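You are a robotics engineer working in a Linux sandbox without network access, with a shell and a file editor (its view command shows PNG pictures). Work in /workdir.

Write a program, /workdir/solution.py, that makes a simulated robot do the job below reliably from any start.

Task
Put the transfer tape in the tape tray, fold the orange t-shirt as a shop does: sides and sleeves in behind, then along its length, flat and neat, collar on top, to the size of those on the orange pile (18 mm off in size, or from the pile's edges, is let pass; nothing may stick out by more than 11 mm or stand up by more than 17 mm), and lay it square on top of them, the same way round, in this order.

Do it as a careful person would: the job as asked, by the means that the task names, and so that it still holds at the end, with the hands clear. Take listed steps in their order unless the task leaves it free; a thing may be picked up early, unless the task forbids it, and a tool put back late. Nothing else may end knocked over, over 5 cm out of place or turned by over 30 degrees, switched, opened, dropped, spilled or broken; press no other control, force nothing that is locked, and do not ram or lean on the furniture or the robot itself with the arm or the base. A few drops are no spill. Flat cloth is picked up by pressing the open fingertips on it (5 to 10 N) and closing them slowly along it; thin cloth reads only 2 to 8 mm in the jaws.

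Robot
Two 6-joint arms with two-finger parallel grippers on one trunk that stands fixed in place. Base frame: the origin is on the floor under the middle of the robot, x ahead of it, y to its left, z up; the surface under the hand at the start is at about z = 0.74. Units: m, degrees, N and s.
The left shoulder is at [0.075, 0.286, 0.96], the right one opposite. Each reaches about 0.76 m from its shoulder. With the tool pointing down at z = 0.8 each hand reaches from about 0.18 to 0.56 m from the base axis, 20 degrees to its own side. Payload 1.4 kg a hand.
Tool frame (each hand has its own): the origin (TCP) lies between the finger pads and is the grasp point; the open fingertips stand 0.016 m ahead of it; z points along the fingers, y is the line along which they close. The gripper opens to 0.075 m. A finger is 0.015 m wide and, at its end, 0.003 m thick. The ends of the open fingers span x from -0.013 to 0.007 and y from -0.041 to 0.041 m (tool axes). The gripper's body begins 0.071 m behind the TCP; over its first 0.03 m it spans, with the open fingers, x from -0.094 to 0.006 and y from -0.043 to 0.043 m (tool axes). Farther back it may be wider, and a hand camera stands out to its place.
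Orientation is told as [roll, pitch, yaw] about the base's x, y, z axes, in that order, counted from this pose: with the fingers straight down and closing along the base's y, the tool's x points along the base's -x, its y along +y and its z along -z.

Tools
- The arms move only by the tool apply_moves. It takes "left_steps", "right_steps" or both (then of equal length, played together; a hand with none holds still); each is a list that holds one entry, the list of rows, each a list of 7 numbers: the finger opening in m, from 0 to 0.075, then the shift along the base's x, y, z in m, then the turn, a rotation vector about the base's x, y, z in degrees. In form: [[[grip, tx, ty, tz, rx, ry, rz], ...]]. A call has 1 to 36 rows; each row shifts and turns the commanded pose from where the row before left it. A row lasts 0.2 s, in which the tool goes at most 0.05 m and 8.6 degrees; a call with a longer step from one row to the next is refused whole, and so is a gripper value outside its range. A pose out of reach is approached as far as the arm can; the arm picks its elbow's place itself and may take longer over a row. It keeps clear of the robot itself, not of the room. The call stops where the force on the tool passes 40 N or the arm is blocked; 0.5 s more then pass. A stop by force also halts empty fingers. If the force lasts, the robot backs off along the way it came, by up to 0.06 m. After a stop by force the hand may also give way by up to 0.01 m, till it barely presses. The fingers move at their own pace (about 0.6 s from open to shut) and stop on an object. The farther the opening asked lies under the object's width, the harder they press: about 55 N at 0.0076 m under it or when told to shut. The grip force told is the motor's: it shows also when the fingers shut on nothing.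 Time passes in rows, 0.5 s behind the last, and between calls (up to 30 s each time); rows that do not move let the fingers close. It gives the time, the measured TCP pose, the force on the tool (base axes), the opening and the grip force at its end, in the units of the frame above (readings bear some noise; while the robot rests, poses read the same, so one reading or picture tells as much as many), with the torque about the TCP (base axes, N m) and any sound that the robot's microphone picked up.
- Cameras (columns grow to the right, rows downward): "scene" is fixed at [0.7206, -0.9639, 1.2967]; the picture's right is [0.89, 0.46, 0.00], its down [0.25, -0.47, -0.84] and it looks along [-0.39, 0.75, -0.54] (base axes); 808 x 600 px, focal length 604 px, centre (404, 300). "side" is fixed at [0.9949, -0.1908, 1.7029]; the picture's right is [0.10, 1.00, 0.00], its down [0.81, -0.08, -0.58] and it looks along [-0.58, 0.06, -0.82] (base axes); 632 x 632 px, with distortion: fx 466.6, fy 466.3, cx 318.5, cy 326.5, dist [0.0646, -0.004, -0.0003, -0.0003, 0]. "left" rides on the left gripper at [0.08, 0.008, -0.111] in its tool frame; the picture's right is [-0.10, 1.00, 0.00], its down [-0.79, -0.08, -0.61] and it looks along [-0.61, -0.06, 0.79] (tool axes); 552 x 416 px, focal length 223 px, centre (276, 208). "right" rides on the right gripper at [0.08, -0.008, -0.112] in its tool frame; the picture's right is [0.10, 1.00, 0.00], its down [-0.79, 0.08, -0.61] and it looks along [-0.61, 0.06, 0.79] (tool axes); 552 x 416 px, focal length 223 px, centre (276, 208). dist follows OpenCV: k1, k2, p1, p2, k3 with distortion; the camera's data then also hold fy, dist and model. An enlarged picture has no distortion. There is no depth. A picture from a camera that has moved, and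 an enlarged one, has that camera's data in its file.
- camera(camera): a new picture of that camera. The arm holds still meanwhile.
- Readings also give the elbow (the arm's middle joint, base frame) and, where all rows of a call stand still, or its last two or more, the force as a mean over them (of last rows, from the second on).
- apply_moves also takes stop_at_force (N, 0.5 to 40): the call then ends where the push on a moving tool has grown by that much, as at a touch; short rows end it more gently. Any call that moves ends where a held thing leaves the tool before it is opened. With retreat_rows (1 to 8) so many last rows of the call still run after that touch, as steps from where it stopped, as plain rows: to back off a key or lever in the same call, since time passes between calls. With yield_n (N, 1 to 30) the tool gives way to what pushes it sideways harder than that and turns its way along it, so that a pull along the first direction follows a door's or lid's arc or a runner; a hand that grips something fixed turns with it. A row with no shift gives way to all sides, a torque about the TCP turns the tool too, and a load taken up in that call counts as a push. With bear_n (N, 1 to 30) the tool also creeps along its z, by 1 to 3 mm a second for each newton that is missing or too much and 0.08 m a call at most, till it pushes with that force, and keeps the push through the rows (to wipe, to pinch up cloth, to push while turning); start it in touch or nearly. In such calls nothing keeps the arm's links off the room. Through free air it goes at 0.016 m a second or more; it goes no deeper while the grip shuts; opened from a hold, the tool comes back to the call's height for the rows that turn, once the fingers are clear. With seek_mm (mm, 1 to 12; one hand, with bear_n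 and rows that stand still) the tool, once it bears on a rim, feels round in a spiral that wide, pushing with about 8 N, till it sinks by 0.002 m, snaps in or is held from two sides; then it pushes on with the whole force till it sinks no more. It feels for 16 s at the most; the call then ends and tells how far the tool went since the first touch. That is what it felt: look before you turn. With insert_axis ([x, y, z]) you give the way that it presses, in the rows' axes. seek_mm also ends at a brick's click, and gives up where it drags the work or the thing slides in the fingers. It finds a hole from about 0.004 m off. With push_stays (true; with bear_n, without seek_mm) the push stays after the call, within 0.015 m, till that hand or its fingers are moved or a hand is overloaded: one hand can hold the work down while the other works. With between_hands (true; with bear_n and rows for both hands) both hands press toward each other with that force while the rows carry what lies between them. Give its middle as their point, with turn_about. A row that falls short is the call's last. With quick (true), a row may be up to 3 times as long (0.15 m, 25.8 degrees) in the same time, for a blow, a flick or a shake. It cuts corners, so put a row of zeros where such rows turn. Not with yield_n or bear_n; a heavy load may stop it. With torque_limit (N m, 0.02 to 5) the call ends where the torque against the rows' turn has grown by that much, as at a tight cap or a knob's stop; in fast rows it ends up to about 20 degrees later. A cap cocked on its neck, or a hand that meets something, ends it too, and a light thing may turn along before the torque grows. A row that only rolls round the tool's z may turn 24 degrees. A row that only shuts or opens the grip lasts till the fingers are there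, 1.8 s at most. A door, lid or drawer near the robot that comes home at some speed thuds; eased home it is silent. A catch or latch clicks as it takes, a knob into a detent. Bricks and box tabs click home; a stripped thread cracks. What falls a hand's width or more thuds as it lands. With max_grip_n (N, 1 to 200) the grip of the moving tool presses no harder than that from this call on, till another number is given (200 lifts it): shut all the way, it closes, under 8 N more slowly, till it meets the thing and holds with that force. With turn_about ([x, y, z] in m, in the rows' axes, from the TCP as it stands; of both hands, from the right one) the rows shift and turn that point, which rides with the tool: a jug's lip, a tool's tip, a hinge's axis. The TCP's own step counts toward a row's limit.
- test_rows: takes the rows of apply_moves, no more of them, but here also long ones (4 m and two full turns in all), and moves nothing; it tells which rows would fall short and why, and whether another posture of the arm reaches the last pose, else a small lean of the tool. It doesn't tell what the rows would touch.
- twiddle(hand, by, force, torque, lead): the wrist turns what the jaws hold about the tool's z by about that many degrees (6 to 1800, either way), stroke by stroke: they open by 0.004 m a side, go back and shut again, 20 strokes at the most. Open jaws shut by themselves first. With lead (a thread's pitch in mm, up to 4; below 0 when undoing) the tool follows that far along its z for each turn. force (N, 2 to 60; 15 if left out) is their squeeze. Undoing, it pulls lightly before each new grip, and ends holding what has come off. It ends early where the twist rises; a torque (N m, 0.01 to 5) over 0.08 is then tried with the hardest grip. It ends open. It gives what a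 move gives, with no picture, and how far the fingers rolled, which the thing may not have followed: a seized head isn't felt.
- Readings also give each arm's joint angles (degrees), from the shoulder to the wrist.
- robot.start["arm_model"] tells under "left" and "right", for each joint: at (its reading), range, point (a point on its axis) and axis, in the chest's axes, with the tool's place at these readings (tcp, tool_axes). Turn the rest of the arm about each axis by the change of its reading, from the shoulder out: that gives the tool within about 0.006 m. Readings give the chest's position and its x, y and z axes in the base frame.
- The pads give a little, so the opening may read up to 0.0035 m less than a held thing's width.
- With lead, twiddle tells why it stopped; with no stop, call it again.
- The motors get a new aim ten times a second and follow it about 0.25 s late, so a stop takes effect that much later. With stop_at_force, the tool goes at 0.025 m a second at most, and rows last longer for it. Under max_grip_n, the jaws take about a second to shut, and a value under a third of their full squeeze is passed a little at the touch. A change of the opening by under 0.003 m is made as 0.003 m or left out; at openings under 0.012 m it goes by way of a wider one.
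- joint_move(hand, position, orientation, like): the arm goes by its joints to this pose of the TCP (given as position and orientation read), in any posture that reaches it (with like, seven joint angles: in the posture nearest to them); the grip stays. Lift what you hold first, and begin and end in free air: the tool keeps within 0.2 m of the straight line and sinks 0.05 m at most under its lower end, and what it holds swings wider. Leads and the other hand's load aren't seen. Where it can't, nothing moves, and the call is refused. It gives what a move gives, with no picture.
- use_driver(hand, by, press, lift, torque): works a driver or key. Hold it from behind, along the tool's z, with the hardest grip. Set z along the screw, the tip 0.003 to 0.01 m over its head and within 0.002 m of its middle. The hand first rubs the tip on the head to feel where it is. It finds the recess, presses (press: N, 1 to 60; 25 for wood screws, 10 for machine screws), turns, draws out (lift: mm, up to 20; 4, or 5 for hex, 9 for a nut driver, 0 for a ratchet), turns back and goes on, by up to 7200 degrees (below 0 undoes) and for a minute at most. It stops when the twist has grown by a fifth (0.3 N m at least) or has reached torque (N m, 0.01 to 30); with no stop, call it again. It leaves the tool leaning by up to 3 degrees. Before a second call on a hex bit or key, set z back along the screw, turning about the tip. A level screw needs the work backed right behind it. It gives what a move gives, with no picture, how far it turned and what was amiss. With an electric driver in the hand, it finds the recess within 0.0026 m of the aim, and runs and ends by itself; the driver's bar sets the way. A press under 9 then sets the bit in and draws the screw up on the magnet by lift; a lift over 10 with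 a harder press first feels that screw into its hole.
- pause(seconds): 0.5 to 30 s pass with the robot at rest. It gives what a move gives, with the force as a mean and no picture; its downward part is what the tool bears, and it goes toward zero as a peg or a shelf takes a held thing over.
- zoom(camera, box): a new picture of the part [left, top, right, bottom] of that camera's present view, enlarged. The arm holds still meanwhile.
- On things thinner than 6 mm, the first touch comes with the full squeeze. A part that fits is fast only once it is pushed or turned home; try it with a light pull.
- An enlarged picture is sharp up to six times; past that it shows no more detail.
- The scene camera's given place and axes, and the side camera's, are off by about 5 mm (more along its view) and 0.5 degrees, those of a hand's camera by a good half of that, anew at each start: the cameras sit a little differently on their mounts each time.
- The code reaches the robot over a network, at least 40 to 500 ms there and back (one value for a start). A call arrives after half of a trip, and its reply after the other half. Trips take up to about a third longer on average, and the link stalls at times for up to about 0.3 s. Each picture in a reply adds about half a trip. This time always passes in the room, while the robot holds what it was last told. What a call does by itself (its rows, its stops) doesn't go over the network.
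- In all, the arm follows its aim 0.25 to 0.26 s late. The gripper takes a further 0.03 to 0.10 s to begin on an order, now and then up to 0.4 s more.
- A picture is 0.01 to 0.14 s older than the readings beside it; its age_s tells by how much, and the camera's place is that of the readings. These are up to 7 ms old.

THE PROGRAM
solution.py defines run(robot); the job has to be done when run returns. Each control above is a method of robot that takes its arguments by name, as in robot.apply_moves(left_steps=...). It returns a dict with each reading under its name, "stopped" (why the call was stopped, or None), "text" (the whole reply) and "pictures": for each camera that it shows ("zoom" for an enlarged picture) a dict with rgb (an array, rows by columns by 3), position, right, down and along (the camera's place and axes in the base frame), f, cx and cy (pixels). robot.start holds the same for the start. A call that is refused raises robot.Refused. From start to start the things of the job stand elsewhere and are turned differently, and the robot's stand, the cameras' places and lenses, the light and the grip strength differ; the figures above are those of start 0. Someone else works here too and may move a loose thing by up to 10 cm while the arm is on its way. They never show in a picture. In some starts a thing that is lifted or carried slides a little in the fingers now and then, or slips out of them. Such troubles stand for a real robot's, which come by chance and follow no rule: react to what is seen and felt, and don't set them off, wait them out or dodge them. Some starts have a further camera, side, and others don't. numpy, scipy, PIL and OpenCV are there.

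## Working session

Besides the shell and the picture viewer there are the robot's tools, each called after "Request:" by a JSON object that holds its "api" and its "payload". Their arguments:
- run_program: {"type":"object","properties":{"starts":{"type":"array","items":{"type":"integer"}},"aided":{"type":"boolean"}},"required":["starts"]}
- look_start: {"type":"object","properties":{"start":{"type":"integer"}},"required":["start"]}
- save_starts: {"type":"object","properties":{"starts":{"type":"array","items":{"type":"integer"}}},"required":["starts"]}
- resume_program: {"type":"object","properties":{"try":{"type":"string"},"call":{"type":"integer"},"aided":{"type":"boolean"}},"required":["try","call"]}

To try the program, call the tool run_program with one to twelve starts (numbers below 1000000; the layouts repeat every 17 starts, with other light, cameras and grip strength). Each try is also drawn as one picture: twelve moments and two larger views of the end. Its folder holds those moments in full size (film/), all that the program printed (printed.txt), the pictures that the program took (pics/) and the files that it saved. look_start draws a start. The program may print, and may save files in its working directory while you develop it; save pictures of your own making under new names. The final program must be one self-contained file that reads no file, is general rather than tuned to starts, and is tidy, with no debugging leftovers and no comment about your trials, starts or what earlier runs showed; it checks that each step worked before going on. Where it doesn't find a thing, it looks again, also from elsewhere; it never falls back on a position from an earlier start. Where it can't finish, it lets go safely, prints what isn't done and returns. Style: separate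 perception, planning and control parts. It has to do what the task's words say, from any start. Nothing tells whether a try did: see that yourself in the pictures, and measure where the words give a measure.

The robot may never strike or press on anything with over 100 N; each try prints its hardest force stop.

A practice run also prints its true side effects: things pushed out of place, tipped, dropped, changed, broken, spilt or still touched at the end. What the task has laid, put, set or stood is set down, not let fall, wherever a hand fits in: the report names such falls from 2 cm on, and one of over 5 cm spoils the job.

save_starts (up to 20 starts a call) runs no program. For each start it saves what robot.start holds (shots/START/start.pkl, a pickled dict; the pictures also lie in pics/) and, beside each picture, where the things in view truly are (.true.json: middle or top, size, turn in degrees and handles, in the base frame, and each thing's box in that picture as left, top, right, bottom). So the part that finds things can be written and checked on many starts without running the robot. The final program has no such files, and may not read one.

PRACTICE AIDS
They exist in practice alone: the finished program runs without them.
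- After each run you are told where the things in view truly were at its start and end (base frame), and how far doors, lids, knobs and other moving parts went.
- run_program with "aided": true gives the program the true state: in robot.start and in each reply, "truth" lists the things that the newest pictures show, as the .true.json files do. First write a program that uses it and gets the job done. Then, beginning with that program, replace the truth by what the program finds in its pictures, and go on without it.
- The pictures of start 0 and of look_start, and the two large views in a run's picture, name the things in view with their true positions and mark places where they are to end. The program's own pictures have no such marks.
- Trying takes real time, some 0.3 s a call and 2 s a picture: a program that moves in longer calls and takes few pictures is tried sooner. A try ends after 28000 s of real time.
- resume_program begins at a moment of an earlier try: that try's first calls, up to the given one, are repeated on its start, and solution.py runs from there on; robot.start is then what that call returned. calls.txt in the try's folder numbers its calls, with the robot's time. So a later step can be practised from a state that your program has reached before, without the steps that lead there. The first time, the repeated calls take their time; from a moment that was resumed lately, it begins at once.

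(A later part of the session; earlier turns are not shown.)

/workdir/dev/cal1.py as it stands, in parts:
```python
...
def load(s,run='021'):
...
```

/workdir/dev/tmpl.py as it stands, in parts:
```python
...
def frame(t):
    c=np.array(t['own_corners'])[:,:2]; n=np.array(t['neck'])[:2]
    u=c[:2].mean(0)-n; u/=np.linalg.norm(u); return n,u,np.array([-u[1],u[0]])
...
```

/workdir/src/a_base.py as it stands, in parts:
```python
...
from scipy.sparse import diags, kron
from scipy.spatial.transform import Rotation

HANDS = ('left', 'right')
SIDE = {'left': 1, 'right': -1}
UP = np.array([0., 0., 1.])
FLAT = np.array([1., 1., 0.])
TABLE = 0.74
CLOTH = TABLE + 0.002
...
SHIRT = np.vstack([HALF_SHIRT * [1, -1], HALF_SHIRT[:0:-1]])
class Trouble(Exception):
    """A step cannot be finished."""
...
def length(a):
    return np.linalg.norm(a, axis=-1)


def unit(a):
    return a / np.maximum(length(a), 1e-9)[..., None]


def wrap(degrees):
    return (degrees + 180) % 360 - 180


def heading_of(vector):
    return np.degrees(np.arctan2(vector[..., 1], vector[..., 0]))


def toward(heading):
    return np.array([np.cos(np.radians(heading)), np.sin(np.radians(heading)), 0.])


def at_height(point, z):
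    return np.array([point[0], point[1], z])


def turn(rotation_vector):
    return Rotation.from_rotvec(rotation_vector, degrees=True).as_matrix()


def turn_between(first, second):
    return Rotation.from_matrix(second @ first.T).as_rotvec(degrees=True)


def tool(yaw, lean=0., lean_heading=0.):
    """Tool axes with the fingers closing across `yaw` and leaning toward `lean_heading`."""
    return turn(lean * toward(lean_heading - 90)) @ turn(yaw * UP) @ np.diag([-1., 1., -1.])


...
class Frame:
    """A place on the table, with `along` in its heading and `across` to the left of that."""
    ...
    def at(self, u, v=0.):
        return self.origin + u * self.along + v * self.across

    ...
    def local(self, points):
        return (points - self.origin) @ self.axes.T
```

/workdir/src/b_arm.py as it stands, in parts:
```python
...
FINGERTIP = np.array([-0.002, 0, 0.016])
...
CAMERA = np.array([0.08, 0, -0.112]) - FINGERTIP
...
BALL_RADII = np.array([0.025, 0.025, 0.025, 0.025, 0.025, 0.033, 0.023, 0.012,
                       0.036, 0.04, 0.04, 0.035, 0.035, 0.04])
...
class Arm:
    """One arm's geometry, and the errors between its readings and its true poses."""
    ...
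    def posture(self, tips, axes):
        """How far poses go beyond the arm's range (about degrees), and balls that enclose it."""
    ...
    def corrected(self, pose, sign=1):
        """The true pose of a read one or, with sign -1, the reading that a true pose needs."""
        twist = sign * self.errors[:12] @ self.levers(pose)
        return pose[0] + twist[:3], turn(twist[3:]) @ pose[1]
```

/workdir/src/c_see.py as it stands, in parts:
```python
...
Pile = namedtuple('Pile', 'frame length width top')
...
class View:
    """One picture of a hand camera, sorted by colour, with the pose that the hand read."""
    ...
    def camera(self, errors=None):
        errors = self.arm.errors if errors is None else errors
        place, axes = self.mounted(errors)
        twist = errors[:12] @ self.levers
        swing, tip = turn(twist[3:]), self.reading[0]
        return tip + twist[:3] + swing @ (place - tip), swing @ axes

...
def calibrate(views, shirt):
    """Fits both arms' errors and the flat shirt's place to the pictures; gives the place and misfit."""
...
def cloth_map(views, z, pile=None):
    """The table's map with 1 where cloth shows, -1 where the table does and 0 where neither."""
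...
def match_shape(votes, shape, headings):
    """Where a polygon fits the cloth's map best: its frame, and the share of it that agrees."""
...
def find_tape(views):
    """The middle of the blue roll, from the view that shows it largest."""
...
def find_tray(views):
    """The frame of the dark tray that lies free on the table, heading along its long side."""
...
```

```bash
cd /workdir/src && cat > d_plan.py <<'E'
# ---------------------------------------------------------------- planning

MOUNTING_PLATE = (np.array([0, 0, 0.885]), np.array([0.155, 0.45, 0.035]))
FAR_EDGE = 0.735
LINE_OF_SIGHT = unit(np.array([-0.3, 0, 1]))


def faults(arms, tips, axes):
    """For each step of a path, how far it leaves the arms' range or comes too near to something."""
    found, balls = [], {}
    for hand in tips:
        beyond, balls[hand] = arms[hand].posture(tips[hand], axes[hand])
        plate = length(np.maximum(np.abs(balls[hand] - MOUNTING_PLATE[0]) - MOUNTING_PLATE[1], 0))
        column = length(np.maximum(np.abs(balls[hand] - arms[hand].base) - 0.04 * UP, 0))
        found += [beyond, 500 * (BALL_RADII + 0.014 - plate), 500 * (BALL_RADII + 0.07 - column)[:, :10],
                  500 * (BALL_RADII + TABLE + 0.005 - balls[hand][..., 2])[:, 1:],
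                  500 * (BALL_RADII + balls[hand][..., 0] - FAR_EDGE)]
    if len(tips) == 2:
        gaps = length(balls['left'][:, :, None] - balls['right'][:, None]) - BALL_RADII[:, None] - BALL_RADII
        found.append(500 * (0.02 - gaps.min(2)))
    return np.maximum(np.hstack(found), 0)


def eased(arms, paths, level=(), fixed=()):
    """Leans and turns the tools as little as it takes to make the fingertips' paths possible.

    At the steps in `level` both fingertips of a hand stay equally high; those in `fixed` stay as they are.
    """
    hands = list(paths)
    count = len(paths[hands[0]])
    tips = {hand: np.array([tip for tip, _ in paths[hand]]) for hand in hands}
    wanted = {hand: np.array([axes for _, axes in paths[hand]]) for hand in hands}
    levelled, free = np.zeros((count, 1)), np.ones((count, 1))
    levelled[list(level)], free[list(fixed)] = 40, 0

    def turned(changes):
        return {hand: turn(changes[:, 3 * i:3 * i + 3] * FLAT) @ turn(changes[:, 3 * i:3 * i + 3] * UP) @ wanted[hand]
                for i, hand in enumerate(hands)}

    def costs(x):
        changes = x.reshape(count, -1)
        axes = turned(changes * free)
        return np.hstack([levelled * np.array([axes[hand][:, 2, 1] for hand in hands]).T,
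                          changes * np.tile([1, 1, 2.5], len(hands)) / 30,
                          np.diff(changes * free, axis=0, prepend=(changes * free)[:1]) / 15,
                          faults(arms, tips, axes)]).ravel()

    x = np.zeros(count * 3 * len(hands))
    if faults(arms, tips, wanted).max() > 0:
        pattern = kron(diags([1., 1.], [0, -1], (count, count)), np.ones((len(costs(x)) // count, 3 * len(hands))))
        x = least_squares(costs, x, jac_sparsity=pattern, x_scale=10., max_nfev=150).x
    axes = turned(x.reshape(count, -1) * free)
    return {hand: list(zip(tips[hand], axes[hand])) for hand in hands}, faults(arms, tips, axes).max()


def raised(pose, height):
    return pose[0] + height * UP, pose[1]


def swing(arm, start, goal, clearance, count=7):
    """A way through free air round the arm's base, at least at the given height between its ends."""
    def polar(pose):
        tip, axes = pose
        azimuth = heading_of(tip - arm.base)
        lean = unit(np.cross(axes[:, 2], UP)) * np.degrees(np.arccos(np.clip(-axes[2, 2], -1, 1)))
        twist = wrap(heading_of(-(turn(-lean) @ axes)[:, 0]) - azimuth)
        return np.r_[length((tip - arm.base) * FLAT), azimuth, max(tip[2], clearance), twist, lean]

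    path = [(arm.base * FLAT + step[0] * toward(step[1]) + step[2] * UP, turn(step[4:]) @ tool(step[1] + step[3]))
            for step in np.linspace(polar(start), polar(goal), count)]
    return [start] + path + [goal]


def view_pose(arms, hand, target, distance, twist=0., slant=(0., 0.), divide=None, floor=0.83):
    """A pose from which the camera sees the target, on the hand's own side of y = divide.

    The twist of the tool and the slant of the look (outward, leftward) are wishes, counted from the arm's line.
    """
    arm = arms[hand]
    azimuth = heading_of(target - arm.base)
    out, left = toward(azimuth), toward(azimuth + 90)
    twists, outward, leftward, scales = np.array(list(product(
        range(-105, 106, 15), range(-21, 57, 7), range(-30, 31, 10), (1, 0.85, 0.7)))).T
    axes = turn(leftward[:, None] * out - outward[:, None] * left) @ turn(twists[:, None] * UP) @ tool(azimuth)
    sight = axes @ LINE_OF_SIGHT
    tips = target - distance * scales[:, None] * sight - axes @ CAMERA
    wished = turn(slant[1] * out - slant[0] * left) @ -UP
    cost = (np.abs(twists - twist) / 60 + 4 * length(sight - wished) + 4 * (1 - scales)
            + 5 * faults(arms, {hand: tips}, {hand: axes}).max(1) + 500 * np.maximum(floor - tips[:, 2], 0))
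    if divide is not None:
        over = SIDE[hand] * (divide - arm.posture(tips, axes)[1][..., 1]) + BALL_RADII + 0.015
        cost += 500 * np.maximum(over.max(1), 0)
    return tips[cost.argmin()], axes[cost.argmin()]


def rest_pose(arms, hand):
    return at_height(arms[hand].base + [0.28, 0.06 * SIDE[hand], 0], 0.9), tool(-50 * SIDE[hand])


def reaching_tool(arm, point):
    """Tool axes that lean away from the arm's base just enough to reach a point on the table."""
    azimuth = heading_of(point - arm.base)
    lean = np.interp(length((point - arm.base) * FLAT), [0.45, 0.52, 0.58, 0.64, 0.69], [0, 16, 30, 44, 56])
    return tool(azimuth, lean, azimuth)


E
cat > e_ctl.py <<'E'
# ---------------------------------------------------------------- control

ROW_TIME = 0.2
WIDE_OPEN = 0.07
DOWNWARD = [0, 0, -1]


class Hands:
    """Moves both hands in true poses, and takes their pictures."""

    def __init__(self, robot):
        self.robot, self.reply = robot, robot.start
        chest, axes = np.array(robot.start['chest position']), np.array(robot.start['chest axes'])
        self.arms = {}
        for hand in HANDS:
            joints = np.array(robot.start['arm_model'][hand]['point']) @ axes + chest
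            self.arms[hand] = Arm(at_height(joints[0], joints[1][2]))
        self.opening = dict.fromkeys(HANDS, WIDE_OPEN)

    def reading(self, hand):
        axes = Rotation.from_euler('xyz', self.reply[hand + '_orientation'], degrees=True).as_matrix() @ tool(0)
        return np.array(self.reply[hand + '_position']) + axes @ FINGERTIP, axes

    def pose(self, hand):
        return self.arms[hand].corrected(self.reading(hand))

    def gap(self, hand):
        return self.reply[hand + '_finger_gap']

    def look(self, hand):
        picture = self.robot.camera(camera=hand)['pictures'][hand]
        return View(picture, self.arms[hand], self.reading(hand), self.gap(hand))

    def send(self, rows, **options):
        for first in range(0, max(map(len, rows.values())), 36):
            steps = {hand + '_steps': [np.array(part[first:first + 36], float).tolist()] for hand, part in rows.items()}
            self.reply = self.robot.apply_moves(**steps, **options)
            if self.reply['stopped']:
                break
        self.opening.update({hand: part[-1][0] for hand, part in rows.items()})

    def grip(self, hands, *openings, **options):
        self.send({hand: [[opening] + [0] * 6 for opening in openings] for hand in hands}, **options)

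    def follow(self, paths, speed, opening=None, since=None, rest=0, **options):
        """Goes through the poses, from where the hands are or by the steps from the poses in `since`."""
        aims = {hand: [self.arms[hand].corrected(since[hand], -1) if since else self.reading(hand)]
                + [self.arms[hand].corrected(pose, -1) for pose in path] for hand, path in paths.items()}
        steps = np.array([[np.r_[b[0] - a[0] - (b[1] - a[1]) @ FINGERTIP, turn_between(a[1], b[1])]
                           for a, b in zip(aim, aim[1:])] for aim in aims.values()])
        times = np.maximum(length(steps[..., :3]) / speed, length(steps[..., 3:]) / 42).max(0)
        clock = np.r_[0, np.cumsum(times + 1e-6)]
        ticks = np.linspace(0, clock[-1], int(np.ceil(clock[-1] / ROW_TIME)) + 1)
        rows = {}
        for hand, aim in aims.items():
            places = np.array([np.interp(ticks, clock, line) for line in np.array([p - R @ FINGERTIP for p, R in aim]).T])
            turns = Slerp(clock, Rotation.from_matrix([axes for _, axes in aim]))(ticks)
            moves = np.c_[np.diff(places).T, (turns[1:] * turns[:-1].inv()).as_rotvec(degrees=True)]
            moves = np.vstack([moves, np.zeros((rest, 6))])
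            rows[hand] = np.c_[np.full(len(moves), self.opening[hand] if opening is None else opening), moves]
        self.send(rows, **options)

    def off(self, goals):
        return max(length(self.pose(hand)[0] - goal[0]) for hand, goal in goals.items())

    def settle(self, goals, tolerance=0.002):
        """Makes up for what the soft joints fall short of a pose."""
        for _ in range(3):
            self.follow({hand: [goal] for hand, goal in goals.items()}, 0.08)
            if self.off(goals) < tolerance:
                return
        if self.off(goals) > 0.012:
            raise Trouble('a hand does not get to its place')

    def travel(self, goals, opening=None, clearance=0.84):
        """Goes through free air; where that is held up, one hand after the other, by way of their rests."""
        if not self.swing_to(goals, opening, clearance):
            for hand in HANDS:
                self.swing_to({hand: rest_pose(self.arms, hand)}, None, clearance)
            if not all([self.swing_to({hand: goal}, opening, clearance) for hand, goal in goals.items()]):
                raise Trouble('a hand does not get to its place')

    def swing_to(self, goals, opening, clearance):
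        paths = {hand: swing(self.arms[hand], self.pose(hand), goal, clearance) for hand, goal in goals.items()}
        paths = eased(self.arms, paths, fixed=[0, -1])[0]
        self.follow({hand: path[1:] for hand, path in paths.items()}, 0.24, opening, rest=1)
        return self.off(goals) < 0.035

    def views(self, poses):
        self.travel(poses, WIDE_OPEN)
        return {hand: self.look(hand) for hand in poses}

    def press(self, poses, opening, force, clearance=0.84):
        """Sets the open fingertips down at the poses and bears on them."""
        self.travel({hand: raised(pose, 0.03) for hand, pose in poses.items()}, opening, clearance)
        self.settle({hand: raised(pose, 0.01) for hand, pose in poses.items()})
        self.grip(poses, *[opening] * 6, bear_n=force, insert_axis=DOWNWARD)

    def pinch(self, poses, opening, clearance=0.84):
        """Pinches up cloth and takes the push off it; tells which hands hold some."""
        self.press(poses, opening, 8, clearance)
        openings = list(np.arange(opening - 0.01, 0.0115, -0.01)) + [0]
        self.send({hand: [[step, 0, 0, -1e-4, 0, 0, 0] for step in openings] for hand in poses})
        self.follow({hand: [raised(self.pose(hand), 0.02)] for hand in poses}, 0.1)
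        return [hand for hand in poses if self.holds_cloth(hand)]

    def holds_cloth(self, hand):
        return self.gap(hand) > 0.0015

    def withdraw(self, hands, distance=0.04):
        self.follow({hand: [(self.pose(hand)[0] + distance * unit(UP - 2 * self.pose(hand)[1][:, 2]), self.pose(hand)[1])]
                     for hand in hands}, 0.12)

    def release(self, hands, opening=0.022):
        self.grip(hands, opening)
        self.withdraw(hands)


E
sed -i 's/from scipy.spatial.transform import Rotation$/from scipy.spatial.transform import Rotation, Slerp/' a_base.py
cat > f_job.py <<'E'
# ---------------------------------------------------------------- the job

class Job:
    def __init__(self, robot):
        self.hands = Hands(robot)
        self.arms = self.hands.arms
        self.shirt = self.pile = self.tray = self.tape = None

    def look_at(self, targets, distance, **wishes):
        """Pictures of one point for each hand given, taken together."""
        if len(targets) == 2:
            wishes['divide'] = (targets['left'][1] + targets['right'][1]) / 2
        return self.hands.views({hand: view_pose(self.arms, hand, at_height(target, TABLE), distance, **wishes)
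                                 for hand, target in targets.items()})

    def survey(self):
        """Finds the shirt, and by it the errors of both arms."""
        views = {hand: [] for hand in HANDS}

        def gather(poses):
            for hand, view in self.hands.views(poses).items():
                views[hand].append(view)

        for y in (0.45, 0.14):
            gather({hand: view_pose(self.arms, hand, np.array([0.42, SIDE[hand] * y, TABLE]), 0.42, divide=0)
                    for hand in HANDS})
        shirt, agreement = match_shape(cloth_map(views['left'] + views['right'], CLOTH), SHIRT, range(-180, 180, 4))
        log('coarse', shirt.origin, shirt.heading, agreement)
        for spot, distance, twist, slant in (((0.42, 0.13), 0.24, 80, (15, 0)), ((0.40, 0.10), 0.32, 0, (15, 0)),
                                             ((0.19, 0.20), 0.2, -30, (20, -15)), ((0.12, 0.21), 0.24, -90, (0, 0)),
                                             ((0.03, 0.09), 0.22, 20, (0, 0)), ((0.13, 0.2), 0.22, 80, (0, 10)),
                                             ((0.2, 0.08), 0.36, 45, (0, 0))):
            poses = {}
            for hand in HANDS:
                target = max((shirt.at(spot[0], side * spot[1]) for side in (1, -1)), key=lambda p: SIDE[hand] * p[1])
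                poses[hand] = view_pose(self.arms, hand, target, distance, SIDE[hand] * twist,
                                        (slant[0], SIDE[hand] * slant[1]), shirt.at(spot[0])[1], 0.81)
            gather(poses)
        self.shirt, misfit = calibrate(views, shirt)
        log('shirt', self.shirt.origin, self.shirt.heading, misfit, [a.errors.round(1).tolist() for a in self.arms.values()])
        return views['left'] + views['right']


E
cat > z_dev.py <<'E'
# ---------------------------------------------------------------- dev
import os, re, pickle, time
np.set_printoptions(precision=4, suppress=True, linewidth=220)
def log(*a):
    with open('log.txt', 'a') as f: print(*a, file=f)
def which(): return int(re.search(r'start(\d+)', os.getcwd()).group(1))
class Tap:
    def __init__(s, robot, calls=0):
        s.robot = robot; s.start = dict(robot.start); s.Refused = robot.Refused; s.calls = calls; s.truth = {}; s.t0 = time.time(); s.t = 0; s.note(s.start); s.pics = dict(s.start.get('pictures') or {}); s.n = 0
    def note(s, r):
        for t in r.get('truth') or []:
            if 'centre' in t and not (t['name'].startswith('folded') and t['centre'][2] < 0.76): s.truth[t['name']] = t
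        s.t = r.get('t', s.t)
    def __getattr__(s, name):
        def call(**kw):
            r = getattr(s.robot, name)(**kw); s.calls += 1; s.note(r)
            if name == 'apply_moves':
                extra = [l for l in r['text'].split('\n') if not l.startswith(('t:', 'left_', 'right_', 'chest', 'left joints allow', 'right joints allow', 'stops so', 'hardest', 'truth'))]
                if extra: log('   NOTE', s.calls, extra)
                if r['stopped']: log('   STOPPED', s.calls, r['stopped'])
            return r
        return call
TAP = None; SEEN = []
_look = Hands.look
def look(s, hand):
    picture = s.robot.camera(camera=hand)['pictures'][hand]
    SEEN.append((TAP.calls, hand, {**picture, 'rgb': cv2.imencode('.png', picture['rgb'])[1]}, s.reading(hand), s.gap(hand), dict(TAP.truth)))
    return View(picture, s.arms[hand], s.reading(hand), s.gap(hand))
Hands.look = look
def say(job, tag, hands=HANDS):
    h = job.hands
    log('%-9s #%d t=%.0f rt=%.0f' % (tag, TAP.calls, TAP.t, time.time() - TAP.t0), *['| %s %s F%s gap %.1f' % (k[0], h.pose(k)[0], h.reply[k + '_force'], 1000 * h.gap(k)) for k in hands])
def snap(tag, X, size=0.45, cams=('side',)):
    for c in cams:
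        if c not in TAP.pics:
            try: TAP.pics[c] = TAP.camera(camera=c)['pictures'][c]
            except TAP.Refused: c = 'scene'; TAP.pics[c] = TAP.pics.get(c) or TAP.camera(camera=c)['pictures'][c]
        p = TAP.pics[c]; d = np.asarray(X) - p['position']; z = d @ p['along']
        u = p['f'] * (d @ p['right']) / z + p['cx']; v = p['f'] * (d @ p['down']) / z + p['cy']; s = p['f'] * size / z / 2; H, W = p['rgb'].shape[:2]
        box = [int(max(0, u - s * 1.33)), int(max(0, v - s)), int(min(W, u + s * 1.33)), int(min(H, v + s))]
        if box[2] - box[0] < 10 or box[3] - box[1] < 10: continue
        TAP.n += 1; cv2.imwrite('z%02d_%s_%s.jpg' % (TAP.n, tag, c), TAP.zoom(camera=c, box=box)['pictures']['zoom']['rgb'][:, :, ::-1])
def truth(frame=None, tag=''):
    t = TAP.truth.get('orange t-shirt')
    if t:
        f = (lambda p: (np.c_[frame.local(np.array(p).reshape(-1, 3)), np.array(p).reshape(-1, 3)[:, 2] - TABLE] * 1000).round().astype(int).tolist()) if frame else (lambda p: p)
        log('   TRUTH', tag, {k: f(t[k]) for k in ('corners', 'own_corners', 'neck')}, t['top_z'])
def flat(o):
    if isinstance(o, Frame): return ('Frame', o.origin, o.heading)
    if isinstance(o, Pile): return ('Pile', [flat(x) for x in o])
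    return o
def unflat(o):
    if isinstance(o, tuple) and isinstance(o[0], str): return Frame(*o[1:]) if o[0] == 'Frame' else Pile(*map(unflat, o[1]))
    return o
def checkpoint(job, tag):
    log('== CHECKPOINT', tag, 'call', TAP.calls, 't=%.0f rt=%.0f' % (TAP.t, time.time() - TAP.t0))
    pickle.dump(dict(calls=TAP.calls, start={k: v for k, v in TAP.start.items() if k in ('arm_model', 'chest position', 'chest axes')}, reply={k: v for k, v in job.hands.reply.items() if k != 'pictures'}, opening=job.hands.opening,
                     errors={h: a.errors for h, a in job.arms.items()}, state={k: flat(v) for k, v in vars(job).items() if k not in ('hands', 'arms')}), open('state_%s.pkl' % tag, 'wb'))
def begin(robot, resume=None):
    global TAP
    st = pickle.load(open(resume, 'rb')) if resume else None
    TAP = Tap(robot, st['calls'] if st else 0)
    if st: TAP.start.update({**st['reply'], **st['start']})
    job = Job(TAP)
    if st:
        job.hands.opening = st['opening']
        for h in HANDS: job.arms[h].errors = st['errors'][h]
        for k, v in st['state'].items(): setattr(job, k, unflat(v))
    return job
def run(robot):
    import traceback
    try: main(robot)
    except Exception: log(traceback.format_exc())
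    finally: pickle.dump(SEEN, open('seen.pkl', 'wb'))
E
cat > x1.py <<'E'
def main(robot):
    job = begin(robot)
    views = job.survey(); truth(job.shirt); checkpoint(job, 'survey')
    log('tape', find_tape(views), TAP.truth['transfer tape']['centre']); t = find_tray(views); log('tray', t and (t.origin, t.heading), TAP.truth['tape tray'])
    c = np.array(TAP.truth['folded orange t-shirt']['centre'])
    for twist, slant in ((0, (0, 0)), (70, (0, 20)), (-70, (0, -20))):
        job.look_at({'right': c, 'left': np.array(TAP.truth['tape tray']['centre'])}, 0.33, twist=twist, slant=slant)
    job.look_at({'right': np.array(TAP.truth['transfer tape']['centre'])}, 0.22)
    checkpoint(job, 'end')
E
cat > build.sh <<'E'
#!/bin/bash
cd /workdir/src; cat a_base.py b_arm.py c_see.py d_plan.py e_ctl.py f_job.py z_dev.py "$@" > ../solution.py; cp ../solution.py ../tmp/sol.py; python3 -m py_compile ../solution.py
E
chmod +x build.sh; ./build.sh x1.py; cd ..; cat > tmp/a.py <<'E'
from sol import *
import sol
sol.log=print
st=pickle.load(open('/workdir/shots/0/start.pkl','rb'))
class R: start=st
h=Hands(R); arms=h.arms
print(arms['left'].base, h.reading('left'))
for hand in HANDS:
    p=h.reading(hand); pts,ax=arms[hand].joints(p[0][None],p[1][None]); print(pts[0], st[hand+'_elbow'], arms[hand].posture(p[0][None],p[1][None])[0])
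t0=time.time()
for y in (0.45,0.14):
    g={hand: view_pose(arms, hand, np.array([0.42, SIDE[hand] * y, TABLE]), 0.42, divide=0) for hand in HANDS}
    print(g['left'][0],g['left'][1]@LINE_OF_SIGHT, g['left'][0]+g['left'][1]@CAMERA)
    paths={hand: swing(arms[hand], h.pose(hand), g[hand], 0.84) for hand in HANDS}
    print(eased(arms,paths,fixed=[0,-1])[1], time.time()-t0)
shirt=Frame([0.196,-0.104],3)
for spot, distance, twist, slant in (((0.42, 0.13), 0.24, 80, (15, 0)), ((0.40, 0.10), 0.32, 0, (15, 0)),
                                             ((0.19, 0.20), 0.2, -30, (20, -15)), ((0.12, 0.21), 0.24, -90, (0, 0)),
                                             ((0.03, 0.09), 0.22, 20, (0, 0)), ((0.13, 0.2), 0.22, 80, (0, 10)),
                                             ((0.2, 0.08), 0.36, 45, (0, 0))):
    poses = {}
    for hand in HANDS:
        target = max((shirt.at(spot[0], side * spot[1]) for side in (1, -1)), key=lambda p: SIDE[hand] * p[1])
        poses[hand] = p=view_pose(arms, hand, target, distance, SIDE[hand] * twist, (slant[0], SIDE[hand] * slant[1]), shirt.at(spot[0])[1], 0.81)
        print(hand,p[0],p[1]@LINE_OF_SIGHT,heading_of(-p[1][:,0]).round())
    paths={hand: swing(arms[hand], g[hand], poses[hand], 0.84) for hand in HANDS}; g=poses
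    print(eased(arms,paths,fixed=[0,-1])[1], time.time()-t0)
E
cd tmp; python3 a.py
```

```text
[0.0602 0.3    0.9599] (array([0.2661, 0.0675, 0.9657]), array([[-1.    ,  0.0002, -0.0087],
       [ 0.    ,  0.9998,  0.0192],
       [ 0.0087,  0.0192, -0.9998]]))
[[0.0602 0.3    0.9599]
 [0.0747 0.2862 0.9599]
 [0.1273 0.2364 1.2133]
 [0.3107 0.063  1.2213]
 [0.3096 0.064  1.1473]
 [0.3096 0.064  1.1473]] [0.127, 0.2359, 1.214] [[ -41.5294 -148.4706   -2.9825  -74.5444  -66.5947]]
[[ 0.06   -0.3     0.9599]
 [ 0.0741 -0.3143  0.9599]
 [ 0.0852 -0.3255  1.223 ]
 [ 0.2623 -0.5052  1.211 ]
 [ 0.2627 -0.5056  1.137 ]
 [ 0.2627 -0.5056  1.137 ]] [0.085, -0.326, 1.2231] [[ -66.3624 -123.6376   -9.1335  -74.6483  -64.7884]]
[0.3537 0.4224 1.0075] [ 0.371   0.1547 -0.9157] [0.2642 0.385  1.1246]
0.0 0.041556596755981445
[0.3544 0.1692 1.0075] [ 0.3673 -0.1633 -0.9157] [0.2657 0.2086 1.1246]
0.0 0.08582806587219238
left [0.5962 0.1045 0.8267] [ 0.301  -0.1935 -0.9338] 61.0
right [ 0.5949 -0.263   0.8267] [ 0.3422  0.1043 -0.9338] -77.0
0.0 0.12600207328796387
left [0.5256 0.0513 0.9051] [ 0.5394 -0.2882 -0.7912] -28.0
right [ 0.5291 -0.1984  0.9051] [ 0.5977  0.1294 -0.7912] 12.0
0.0 0.1640932559967041
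left [0.3792 0.1024 0.8099] [ 0.2412 -0.5023 -0.8304] -61.0
right [ 0.4012 -0.293   0.8099] [ 0.4633  0.3095 -0.8304] 31.0
0.0 0.20450282096862793
left [0.2862 0.0878 0.8401] [-0.0711 -0.0925 -0.9932] -128.0
right [ 0.3277 -0.2769  0.8401] [ 0.0032  0.1166 -0.9932] 88.0
0.0 0.24515056610107422
left [ 0.268  -0.0046  0.8124] [-0.0813  0.0103 -0.9966] 13.0
right [ 0.273  -0.1929  0.8155] [-0.0085  0.0283 -0.9996] 3.0
0.0 0.28344035148620605
left [0.3355 0.1285 0.8202] [ 0.0714  0.0923 -0.9932] 52.0
right [ 0.3367 -0.3298  0.8202] [ 0.0013 -0.1167 -0.9932] -89.0
0.0 0.32139158248901367
left [0.4094 0.0436 0.9515] [ 0.0485 -0.124  -0.9911] 45.0
right [ 0.3936 -0.2     0.9582] [ 0.2022  0.0393 -0.9786] -24.0
0.0 0.35882043838500977
```

Request:
{"api": "run_program", "payload": {"starts": [102,104,106,107,108,110,111,112,113,114,115,116], "aided": true}}

```text
start 102: the program ran to its end; ended at 49 s after 38 calls; force stops 0; side effects: none; picture: runs/022_start102/film.png
truly, at the start (base frame, m): transfer tape middle [0.602, -0.542, 0.75], turned -166.0 degrees; tape tray top [0.5, 0.3, 0.744], turned -90.0 degrees; orange t-shirt middle [0.42, -0.09, 0.742], its own corners (two of the hem, then the upper outer ends) [[0.691, -0.255, 0.742], [0.667, 0.109, 0.743], [0.276, 0.176, 0.743], [0.311, -0.372, 0.743]], the middle of its top edge [0.196, -0.104, 0.742], 100% lying open; folded orange t-shirt middle [0.277, -0.566, 0.771], turned -91.0 degrees; folded orange t-shirt middle [0.275, -0.576, 0.75], turned -94.0 degrees; tape tray middle [0.5, 0.3, 0.754], turned -90.0 degrees
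truly, at the end (base frame, m): transfer tape middle [0.602, -0.542, 0.75], turned -166.0 degrees; tape tray top [0.5, 0.3, 0.744], turned -90.0 degrees; orange t-shirt middle [0.42, -0.09, 0.742], its own corners (two of the hem, then the upper outer ends) [[0.691, -0.255, 0.742], [0.667, 0.109, 0.743], [0.276, 0.176, 0.743], [0.311, -0.372, 0.743]], the middle of its top edge [0.196, -0.104, 0.742], 100% lying open; tape tray middle [0.5, 0.3, 0.754], turned -90.0 degrees; folded orange t-shirt middle [0.277, -0.566, 0.771], turned -91.0 degrees; folded orange t-shirt middle [0.275, -0.576, 0.75], turned -94.0 degrees

start 104: the program ran to its end; ended at 53 s after 38 calls; force stops 0; side effects: none; picture: runs/022_start104/film.png
truly, at the start (base frame, m): transfer tape middle [0.535, -0.488, 0.75], turned 7.0 degrees; tape tray top [0.5, 0.3, 0.744], turned -90.0 degrees; orange t-shirt middle [0.409, -0.115, 0.742], its own corners (two of the hem, then the upper outer ends) [[0.66, -0.309, 0.742], [0.677, 0.056, 0.743], [0.295, 0.165, 0.743], [0.27, -0.383, 0.743]], the middle of its top edge [0.185, -0.104, 0.742], 100% lying open; folded orange t-shirt middle [0.33, -0.535, 0.771], turned -100.0 degrees; folded orange t-shirt middle [0.327, -0.549, 0.75], turned -102.0 degrees; tape tray middle [0.5, 0.3, 0.754], turned -90.0 degrees
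truly, at the end (base frame, m): transfer tape middle [0.535, -0.488, 0.75], turned 7.0 degrees; tape tray top [0.5, 0.3, 0.744], turned -90.0 degrees; orange t-shirt middle [0.409, -0.115, 0.742], its own corners (two of the hem, then the upper outer ends) [[0.66, -0.309, 0.742], [0.677, 0.056, 0.743], [0.295, 0.165, 0.743], [0.27, -0.383, 0.743]], the middle of its top edge [0.185, -0.104, 0.742], 100% lying open; tape tray middle [0.5, 0.3, 0.754], turned -90.0 degrees; folded orange t-shirt middle [0.33, -0.535, 0.771], turned -100.0 degrees; folded orange t-shirt middle [0.327, -0.549, 0.75], turned -102.0 degrees
truly, parts that move: blue mailer tuck flap turns from 90 (shut) to 0 (open) degrees: -0 at the start, -0 to -0 on the way, -0 at the end

start 106: the program ran to its end; ended at 48 s after 38 calls; force stops 0; side effects: none; picture: runs/022_start106/film.png
truly, at the start (base frame, m): transfer tape middle [0.505, -0.285, 0.75], turned -176.0 degrees; tape tray top [0.55, 0.35, 0.744], turned -90.0 degrees; orange t-shirt middle [0.415, -0.042, 0.742], its own corners (two of the hem, then the upper outer ends) [[0.678, -0.219, 0.742], [0.671, 0.145, 0.743], [0.283, 0.229, 0.743], [0.294, -0.319, 0.743]], the middle of its top edge [0.191, -0.047, 0.742], 100% lying open; folded orange t-shirt middle [0.359, -0.536, 0.771], turned -88.0 degrees; folded orange t-shirt middle [0.357, -0.544, 0.75], turned -91.0 degrees; tape tray middle [0.55, 0.35, 0.754], turned -90.0 degrees
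truly, at the end (base frame, m): transfer tape middle [0.505, -0.285, 0.75], turned -176.0 degrees; tape tray top [0.55, 0.35, 0.744], turned -90.0 degrees; orange t-shirt middle [0.415, -0.042, 0.742], its own corners (two of the hem, then the upper outer ends) [[0.678, -0.219, 0.742], [0.671, 0.145, 0.743], [0.283, 0.229, 0.743], [0.294, -0.319, 0.743]], the middle of its top edge [0.191, -0.047, 0.742], 100% lying open; tape tray middle [0.55, 0.35, 0.754], turned -90.0 degrees; folded orange t-shirt middle [0.359, -0.536, 0.771], turned -88.0 degrees; folded orange t-shirt middle [0.357, -0.544, 0.75], turned -91.0 degrees

start 107: the program ran to its end; ended at 52 s after 38 calls; force stops 0; side effects: none; picture: runs/022_start107/film.png
truly, at the start (base frame, m): transfer tape middle [0.646, -0.336, 0.75], turned 9.0 degrees; tape tray top [0.5, 0.45, 0.744], turned -90.0 degrees; orange t-shirt middle [0.438, 0.077, 0.742], its own corners (two of the hem, then the upper outer ends) [[0.689, -0.117, 0.742], [0.706, 0.247, 0.743], [0.324, 0.357, 0.743], [0.298, -0.191, 0.743]], the middle of its top edge [0.214, 0.088, 0.742], 100% lying open; folded orange t-shirt middle [0.312, -0.408, 0.771], turned -77.0 degrees; folded orange t-shirt middle [0.315, -0.409, 0.75], turned -80.0 degrees; tape tray middle [0.5, 0.45, 0.754], turned -90.0 degrees
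truly, at the end (base frame, m): transfer tape middle [0.646, -0.336, 0.75], turned 9.0 degrees; tape tray top [0.5, 0.45, 0.744], turned -90.0 degrees; orange t-shirt middle [0.438, 0.077, 0.742], its own corners (two of the hem, then the upper outer ends) [[0.689, -0.117, 0.742], [0.706, 0.247, 0.743], [0.324, 0.357, 0.743], [0.298, -0.191, 0.743]], the middle of its top edge [0.214, 0.088, 0.742], 100% lying open; tape tray middle [0.5, 0.45, 0.754], turned -90.0 degrees; folded orange t-shirt middle [0.312, -0.408, 0.771], turned -77.0 degrees; folded orange t-shirt middle [0.315, -0.409, 0.75], turned -80.0 degrees
truly, parts that move: blue mailer tuck flap turns from 90 (shut) to 0 (open) degrees: -0 at the start, -0 to -0 on the way, -0 at the end

start 108: the program ran to its end; ended at 46 s after 38 calls; force stops 0; side effects: none; picture: runs/022_start108/film.png
truly, at the start (base frame, m): transfer tape middle [0.664, -0.461, 0.75], turned -137.0 degrees; tape tray top [0.55, 0.3, 0.744], turned -90.0 degrees; orange t-shirt middle [0.412, -0.116, 0.742], its own corners (two of the hem, then the upper outer ends) [[0.684, -0.28, 0.742], [0.658, 0.084, 0.743], [0.266, 0.149, 0.742], [0.305, -0.398, 0.743]], the middle of its top edge [0.188, -0.131, 0.742], 100% lying open; folded orange t-shirt middle [0.391, -0.541, 0.771], turned -69.0 degrees; folded orange t-shirt middle [0.394, -0.545, 0.75], turned -72.0 degrees
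truly, at the end (base frame, m): transfer tape middle [0.664, -0.461, 0.75], turned -137.0 degrees; tape tray top [0.55, 0.3, 0.744], turned -90.0 degrees; orange t-shirt middle [0.412, -0.116, 0.742], its own corners (two of the hem, then the upper outer ends) [[0.684, -0.28, 0.742], [0.658, 0.084, 0.743], [0.266, 0.149, 0.742], [0.305, -0.398, 0.743]], the middle of its top edge [0.188, -0.131, 0.742], 100% lying open; tape tray middle [0.55, 0.3, 0.754], turned -90.0 degrees; folded orange t-shirt middle [0.391, -0.541, 0.771], turned -69.0 degrees; folded orange t-shirt middle [0.394, -0.545, 0.75], turned -72.0 degrees

start 110: the program ran to its end; ended at 48 s after 38 calls; force stops 0; side effects: none; picture: runs/022_start110/film.png
truly, at the start (base frame, m): transfer tape middle [0.535, -0.358, 0.75], turned -86.0 degrees; tape tray top [0.55, 0.5, 0.744], turned -90.0 degrees; orange t-shirt middle [0.475, 0.08, 0.742], its own corners (two of the hem, then the upper outer ends) [[0.741, -0.094, 0.742], [0.728, 0.271, 0.743], [0.339, 0.35, 0.743], [0.357, -0.199, 0.743]], the middle of its top edge [0.251, 0.072, 0.742], 100% lying open; folded orange t-shirt middle [0.322, -0.356, 0.771], turned -84.0 degrees; folded orange t-shirt middle [0.325, -0.36, 0.75], turned -86.0 degrees
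truly, at the end (base frame, m): transfer tape middle [0.535, -0.358, 0.75], turned -86.0 degrees; tape tray top [0.55, 0.5, 0.744], turned -90.0 degrees; orange t-shirt middle [0.475, 0.08, 0.742], its own corners (two of the hem, then the upper outer ends) [[0.741, -0.094, 0.742], [0.728, 0.271, 0.743], [0.339, 0.35, 0.743], [0.357, -0.199, 0.743]], the middle of its top edge [0.251, 0.072, 0.742], 100% lying open; tape tray middle [0.55, 0.5, 0.754], turned -90.0 degrees; folded orange t-shirt middle [0.322, -0.356, 0.771], turned -84.0 degrees; folded orange t-shirt middle [0.325, -0.36, 0.75], turned -86.0 degrees

start 111: the program ran to its end; ended at 51 s after 38 calls; force stops 0; side effects: none; picture: runs/022_start111/film.png
truly, at the start (base frame, m): transfer tape middle [0.56, -0.242, 0.75], turned 8.0 degrees; tape tray top [0.5, 0.5, 0.744], turned -90.0 degrees; orange t-shirt middle [0.417, 0.114, 0.742], its own corners (two of the hem, then the upper outer ends) [[0.688, -0.051, 0.742], [0.665, 0.313, 0.743], [0.273, 0.38, 0.743], [0.308, -0.167, 0.743]], the middle of its top edge [0.193, 0.1, 0.742], 100% lying open; folded orange t-shirt middle [0.347, -0.329, 0.771], turned -95.0 degrees; folded orange t-shirt middle [0.344, -0.342, 0.75], turned -98.0 degrees; tape tray middle [0.5, 0.5, 0.754], turned -90.0 degrees
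truly, at the end (base frame, m): transfer tape middle [0.56, -0.242, 0.75], turned 8.0 degrees; tape tray top [0.5, 0.5, 0.744], turned -90.0 degrees; orange t-shirt middle [0.417, 0.114, 0.742], its own corners (two of the hem, then the upper outer ends) [[0.688, -0.051, 0.742], [0.665, 0.313, 0.743], [0.273, 0.38, 0.743], [0.308, -0.167, 0.743]], the middle of its top edge [0.193, 0.1, 0.742], 100% lying open; tape tray middle [0.5, 0.5, 0.754], turned -90.0 degrees; folded orange t-shirt middle [0.347, -0.329, 0.771], turned -95.0 degrees; folded orange t-shirt middle [0.344, -0.342, 0.75], turned -98.0 degrees
truly, parts that move: blue mailer tuck flap turns from 90 (shut) to 0 (open) degrees: -0 at the start, -0 to -0 on the way, -0 at the end

start 112: the program ran to its end; ended at 55 s after 38 calls; force stops 0; side effects: none; picture: runs/022_start112/film.png
truly, at the start (base frame, m): transfer tape middle [0.537, -0.424, 0.75], turned -27.0 degrees; tape tray top [0.5, 0.4, 0.744], turned -90.0 degrees; orange t-shirt middle [0.416, 0.002, 0.742], its own corners (two of the hem, then the upper outer ends) [[0.653, -0.209, 0.742], [0.695, 0.153, 0.743], [0.322, 0.289, 0.743], [0.259, -0.256, 0.743]], the middle of its top edge [0.194, 0.028, 0.742], 100% lying open; folded orange t-shirt middle [0.291, -0.441, 0.771], turned -93.0 degrees; folded orange t-shirt middle [0.289, -0.453, 0.75], turned -96.0 degrees; tape tray middle [0.5, 0.4, 0.754], turned -90.0 degrees
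truly, at the end (base frame, m): transfer tape middle [0.537, -0.424, 0.75], turned -27.0 degrees; tape tray top [0.5, 0.4, 0.744], turned -90.0 degrees; orange t-shirt middle [0.416, 0.002, 0.742], its own corners (two of the hem, then the upper outer ends) [[0.653, -0.209, 0.742], [0.695, 0.153, 0.743], [0.322, 0.289, 0.743], [0.259, -0.256, 0.743]], the middle of its top edge [0.194, 0.028, 0.742], 100% lying open; tape tray middle [0.5, 0.4, 0.754], turned -90.0 degrees; folded orange t-shirt middle [0.291, -0.441, 0.771], turned -93.0 degrees; folded orange t-shirt middle [0.289, -0.453, 0.75], turned -96.0 degrees
truly, parts that move: blue mailer tuck flap turns from 90 (shut) to 0 (open) degrees: -0 at the start, -0 to -0 on the way, -0 at the end

start 113: the program ran to its end; ended at 51 s after 38 calls; force stops 0; side effects: none; picture: runs/022_start113/film.png
truly, at the start (base frame, m): transfer tape middle [0.533, -0.294, 0.75], turned 25.0 degrees; tape tray top [0.5, 0.5, 0.744], turned -90.0 degrees; orange t-shirt middle [0.422, 0.114, 0.742], its own corners (two of the hem, then the upper outer ends) [[0.7, -0.04, 0.742], [0.661, 0.323, 0.743], [0.267, 0.373, 0.743], [0.325, -0.172, 0.743]], the middle of its top edge [0.199, 0.09, 0.742], 100% lying open; folded orange t-shirt middle [0.288, -0.376, 0.771], turned -90.0 degrees; folded orange t-shirt middle [0.285, -0.384, 0.75], turned -92.0 degrees; tape tray middle [0.5, 0.5, 0.754], turned -90.0 degrees
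truly, at the end (base frame, m): transfer tape middle [0.533, -0.294, 0.75], turned 25.0 degrees; tape tray top [0.5, 0.5, 0.744], turned -90.0 degrees; orange t-shirt middle [0.422, 0.114, 0.742], its own corners (two of the hem, then the upper outer ends) [[0.7, -0.04, 0.742], [0.661, 0.323, 0.743], [0.267, 0.373, 0.743], [0.325, -0.172, 0.743]], the middle of its top edge [0.199, 0.09, 0.742], 100% lying open; tape tray middle [0.5, 0.5, 0.754], turned -90.0 degrees; folded orange t-shirt middle [0.288, -0.376, 0.771], turned -90.0 degrees; folded orange t-shirt middle [0.285, -0.384, 0.75], turned -92.0 degrees

start 114: the program ran to its end; ended at 45 s after 38 calls; force stops 0; side effects: none; picture: runs/022_start114/film.png
truly, at the start (base frame, m): transfer tape middle [0.655, -0.387, 0.75], turned 60.0 degrees; tape tray top [0.55, 0.35, 0.744], turned -90.0 degrees; orange t-shirt middle [0.466, -0.048, 0.742], its own corners (two of the hem, then the upper outer ends) [[0.723, -0.234, 0.742], [0.728, 0.13, 0.743], [0.344, 0.228, 0.743], [0.335, -0.32, 0.743]], the middle of its top edge [0.242, -0.044, 0.742], 100% lying open; folded orange t-shirt middle [0.41, -0.479, 0.771], turned -91.0 degrees; folded orange t-shirt middle [0.408, -0.489, 0.75], turned -93.0 degrees; tape tray middle [0.55, 0.35, 0.754], turned -90.0 degrees
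truly, at the end (base frame, m): transfer tape middle [0.655, -0.387, 0.75], turned 60.0 degrees; tape tray top [0.55, 0.35, 0.744], turned -90.0 degrees; orange t-shirt middle [0.466, -0.048, 0.742], its own corners (two of the hem, then the upper outer ends) [[0.723, -0.234, 0.742], [0.728, 0.13, 0.743], [0.344, 0.228, 0.743], [0.335, -0.32, 0.743]], the middle of its top edge [0.242, -0.044, 0.742], 100% lying open; tape tray middle [0.55, 0.35, 0.754], turned -90.0 degrees; folded orange t-shirt middle [0.41, -0.479, 0.771], turned -91.0 degrees; folded orange t-shirt middle [0.408, -0.489, 0.75], turned -93.0 degrees

start 115: the program ran to its end; ended at 47 s after 38 calls; force stops 0; side effects: none; picture: runs/022_start115/film.png
truly, at the start (base frame, m): transfer tape middle [0.59, -0.311, 0.75], turned -2.0 degrees; tape tray top [0.55, 0.35, 0.744], turned -90.0 degrees; orange t-shirt middle [0.43, -0.042, 0.742], its own corners (two of the hem, then the upper outer ends) [[0.7, -0.209, 0.742], [0.679, 0.155, 0.743], [0.288, 0.225, 0.743], [0.319, -0.323, 0.743]], the middle of its top edge [0.206, -0.054, 0.742], 100% lying open; folded orange t-shirt middle [0.406, -0.517, 0.771], turned -87.0 degrees; folded orange t-shirt middle [0.405, -0.524, 0.75], turned -90.0 degrees; tape tray middle [0.55, 0.35, 0.754], turned -90.0 degrees
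truly, at the end (base frame, m): transfer tape middle [0.59, -0.311, 0.75], turned -2.0 degrees; tape tray top [0.55, 0.35, 0.744], turned -90.0 degrees; orange t-shirt middle [0.43, -0.042, 0.742], its own corners (two of the hem, then the upper outer ends) [[0.7, -0.209, 0.742], [0.679, 0.155, 0.743], [0.288, 0.225, 0.743], [0.319, -0.323, 0.743]], the middle of its top edge [0.206, -0.054, 0.742], 100% lying open; tape tray middle [0.55, 0.35, 0.754], turned -90.0 degrees; folded orange t-shirt middle [0.406, -0.517, 0.771], turned -87.0 degrees; folded orange t-shirt middle [0.405, -0.524, 0.75], turned -90.0 degrees

start 116: the program ran to its end; ended at 47 s after 38 calls; force stops 0; side effects: none; picture: runs/022_start116/film.png
truly, at the start (base frame, m): transfer tape middle [0.665, -0.256, 0.75], turned 87.0 degrees; tape tray top [0.5, 0.5, 0.744], turned -90.0 degrees; orange t-shirt middle [0.412, 0.091, 0.742], its own corners (two of the hem, then the upper outer ends) [[0.681, -0.076, 0.742], [0.661, 0.288, 0.743], [0.27, 0.358, 0.743], [0.301, -0.19, 0.743]], the middle of its top edge [0.188, 0.079, 0.742], 100% lying open; folded orange t-shirt middle [0.313, -0.324, 0.771], turned -67.0 degrees; folded orange t-shirt middle [0.315, -0.329, 0.75], turned -70.0 degrees; tape tray middle [0.5, 0.5, 0.754], turned -90.0 degrees
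truly, at the end (base frame, m): transfer tape middle [0.665, -0.256, 0.75], turned 87.0 degrees; tape tray top [0.5, 0.5, 0.744], turned -90.0 degrees; orange t-shirt middle [0.412, 0.091, 0.742], its own corners (two of the hem, then the upper outer ends) [[0.681, -0.076, 0.742], [0.661, 0.288, 0.743], [0.27, 0.358, 0.743], [0.301, -0.19, 0.743]], the middle of its top edge [0.188, 0.079, 0.742], 100% lying open; tape tray middle [0.5, 0.5, 0.754], turned -90.0 degrees; folded orange t-shirt middle [0.313, -0.324, 0.771], turned -67.0 degrees; folded orange t-shirt middle [0.315, -0.329, 0.75], turned -70.0 degrees; printed whistle middle [1.024, -0.059, 0.748], turned 110.0 degrees
truly, parts that move: blue mailer tuck flap turns from 90 (shut) to 0 (open) degrees: -0 at the start, -0 to -0 on the way, -0 at the end
```

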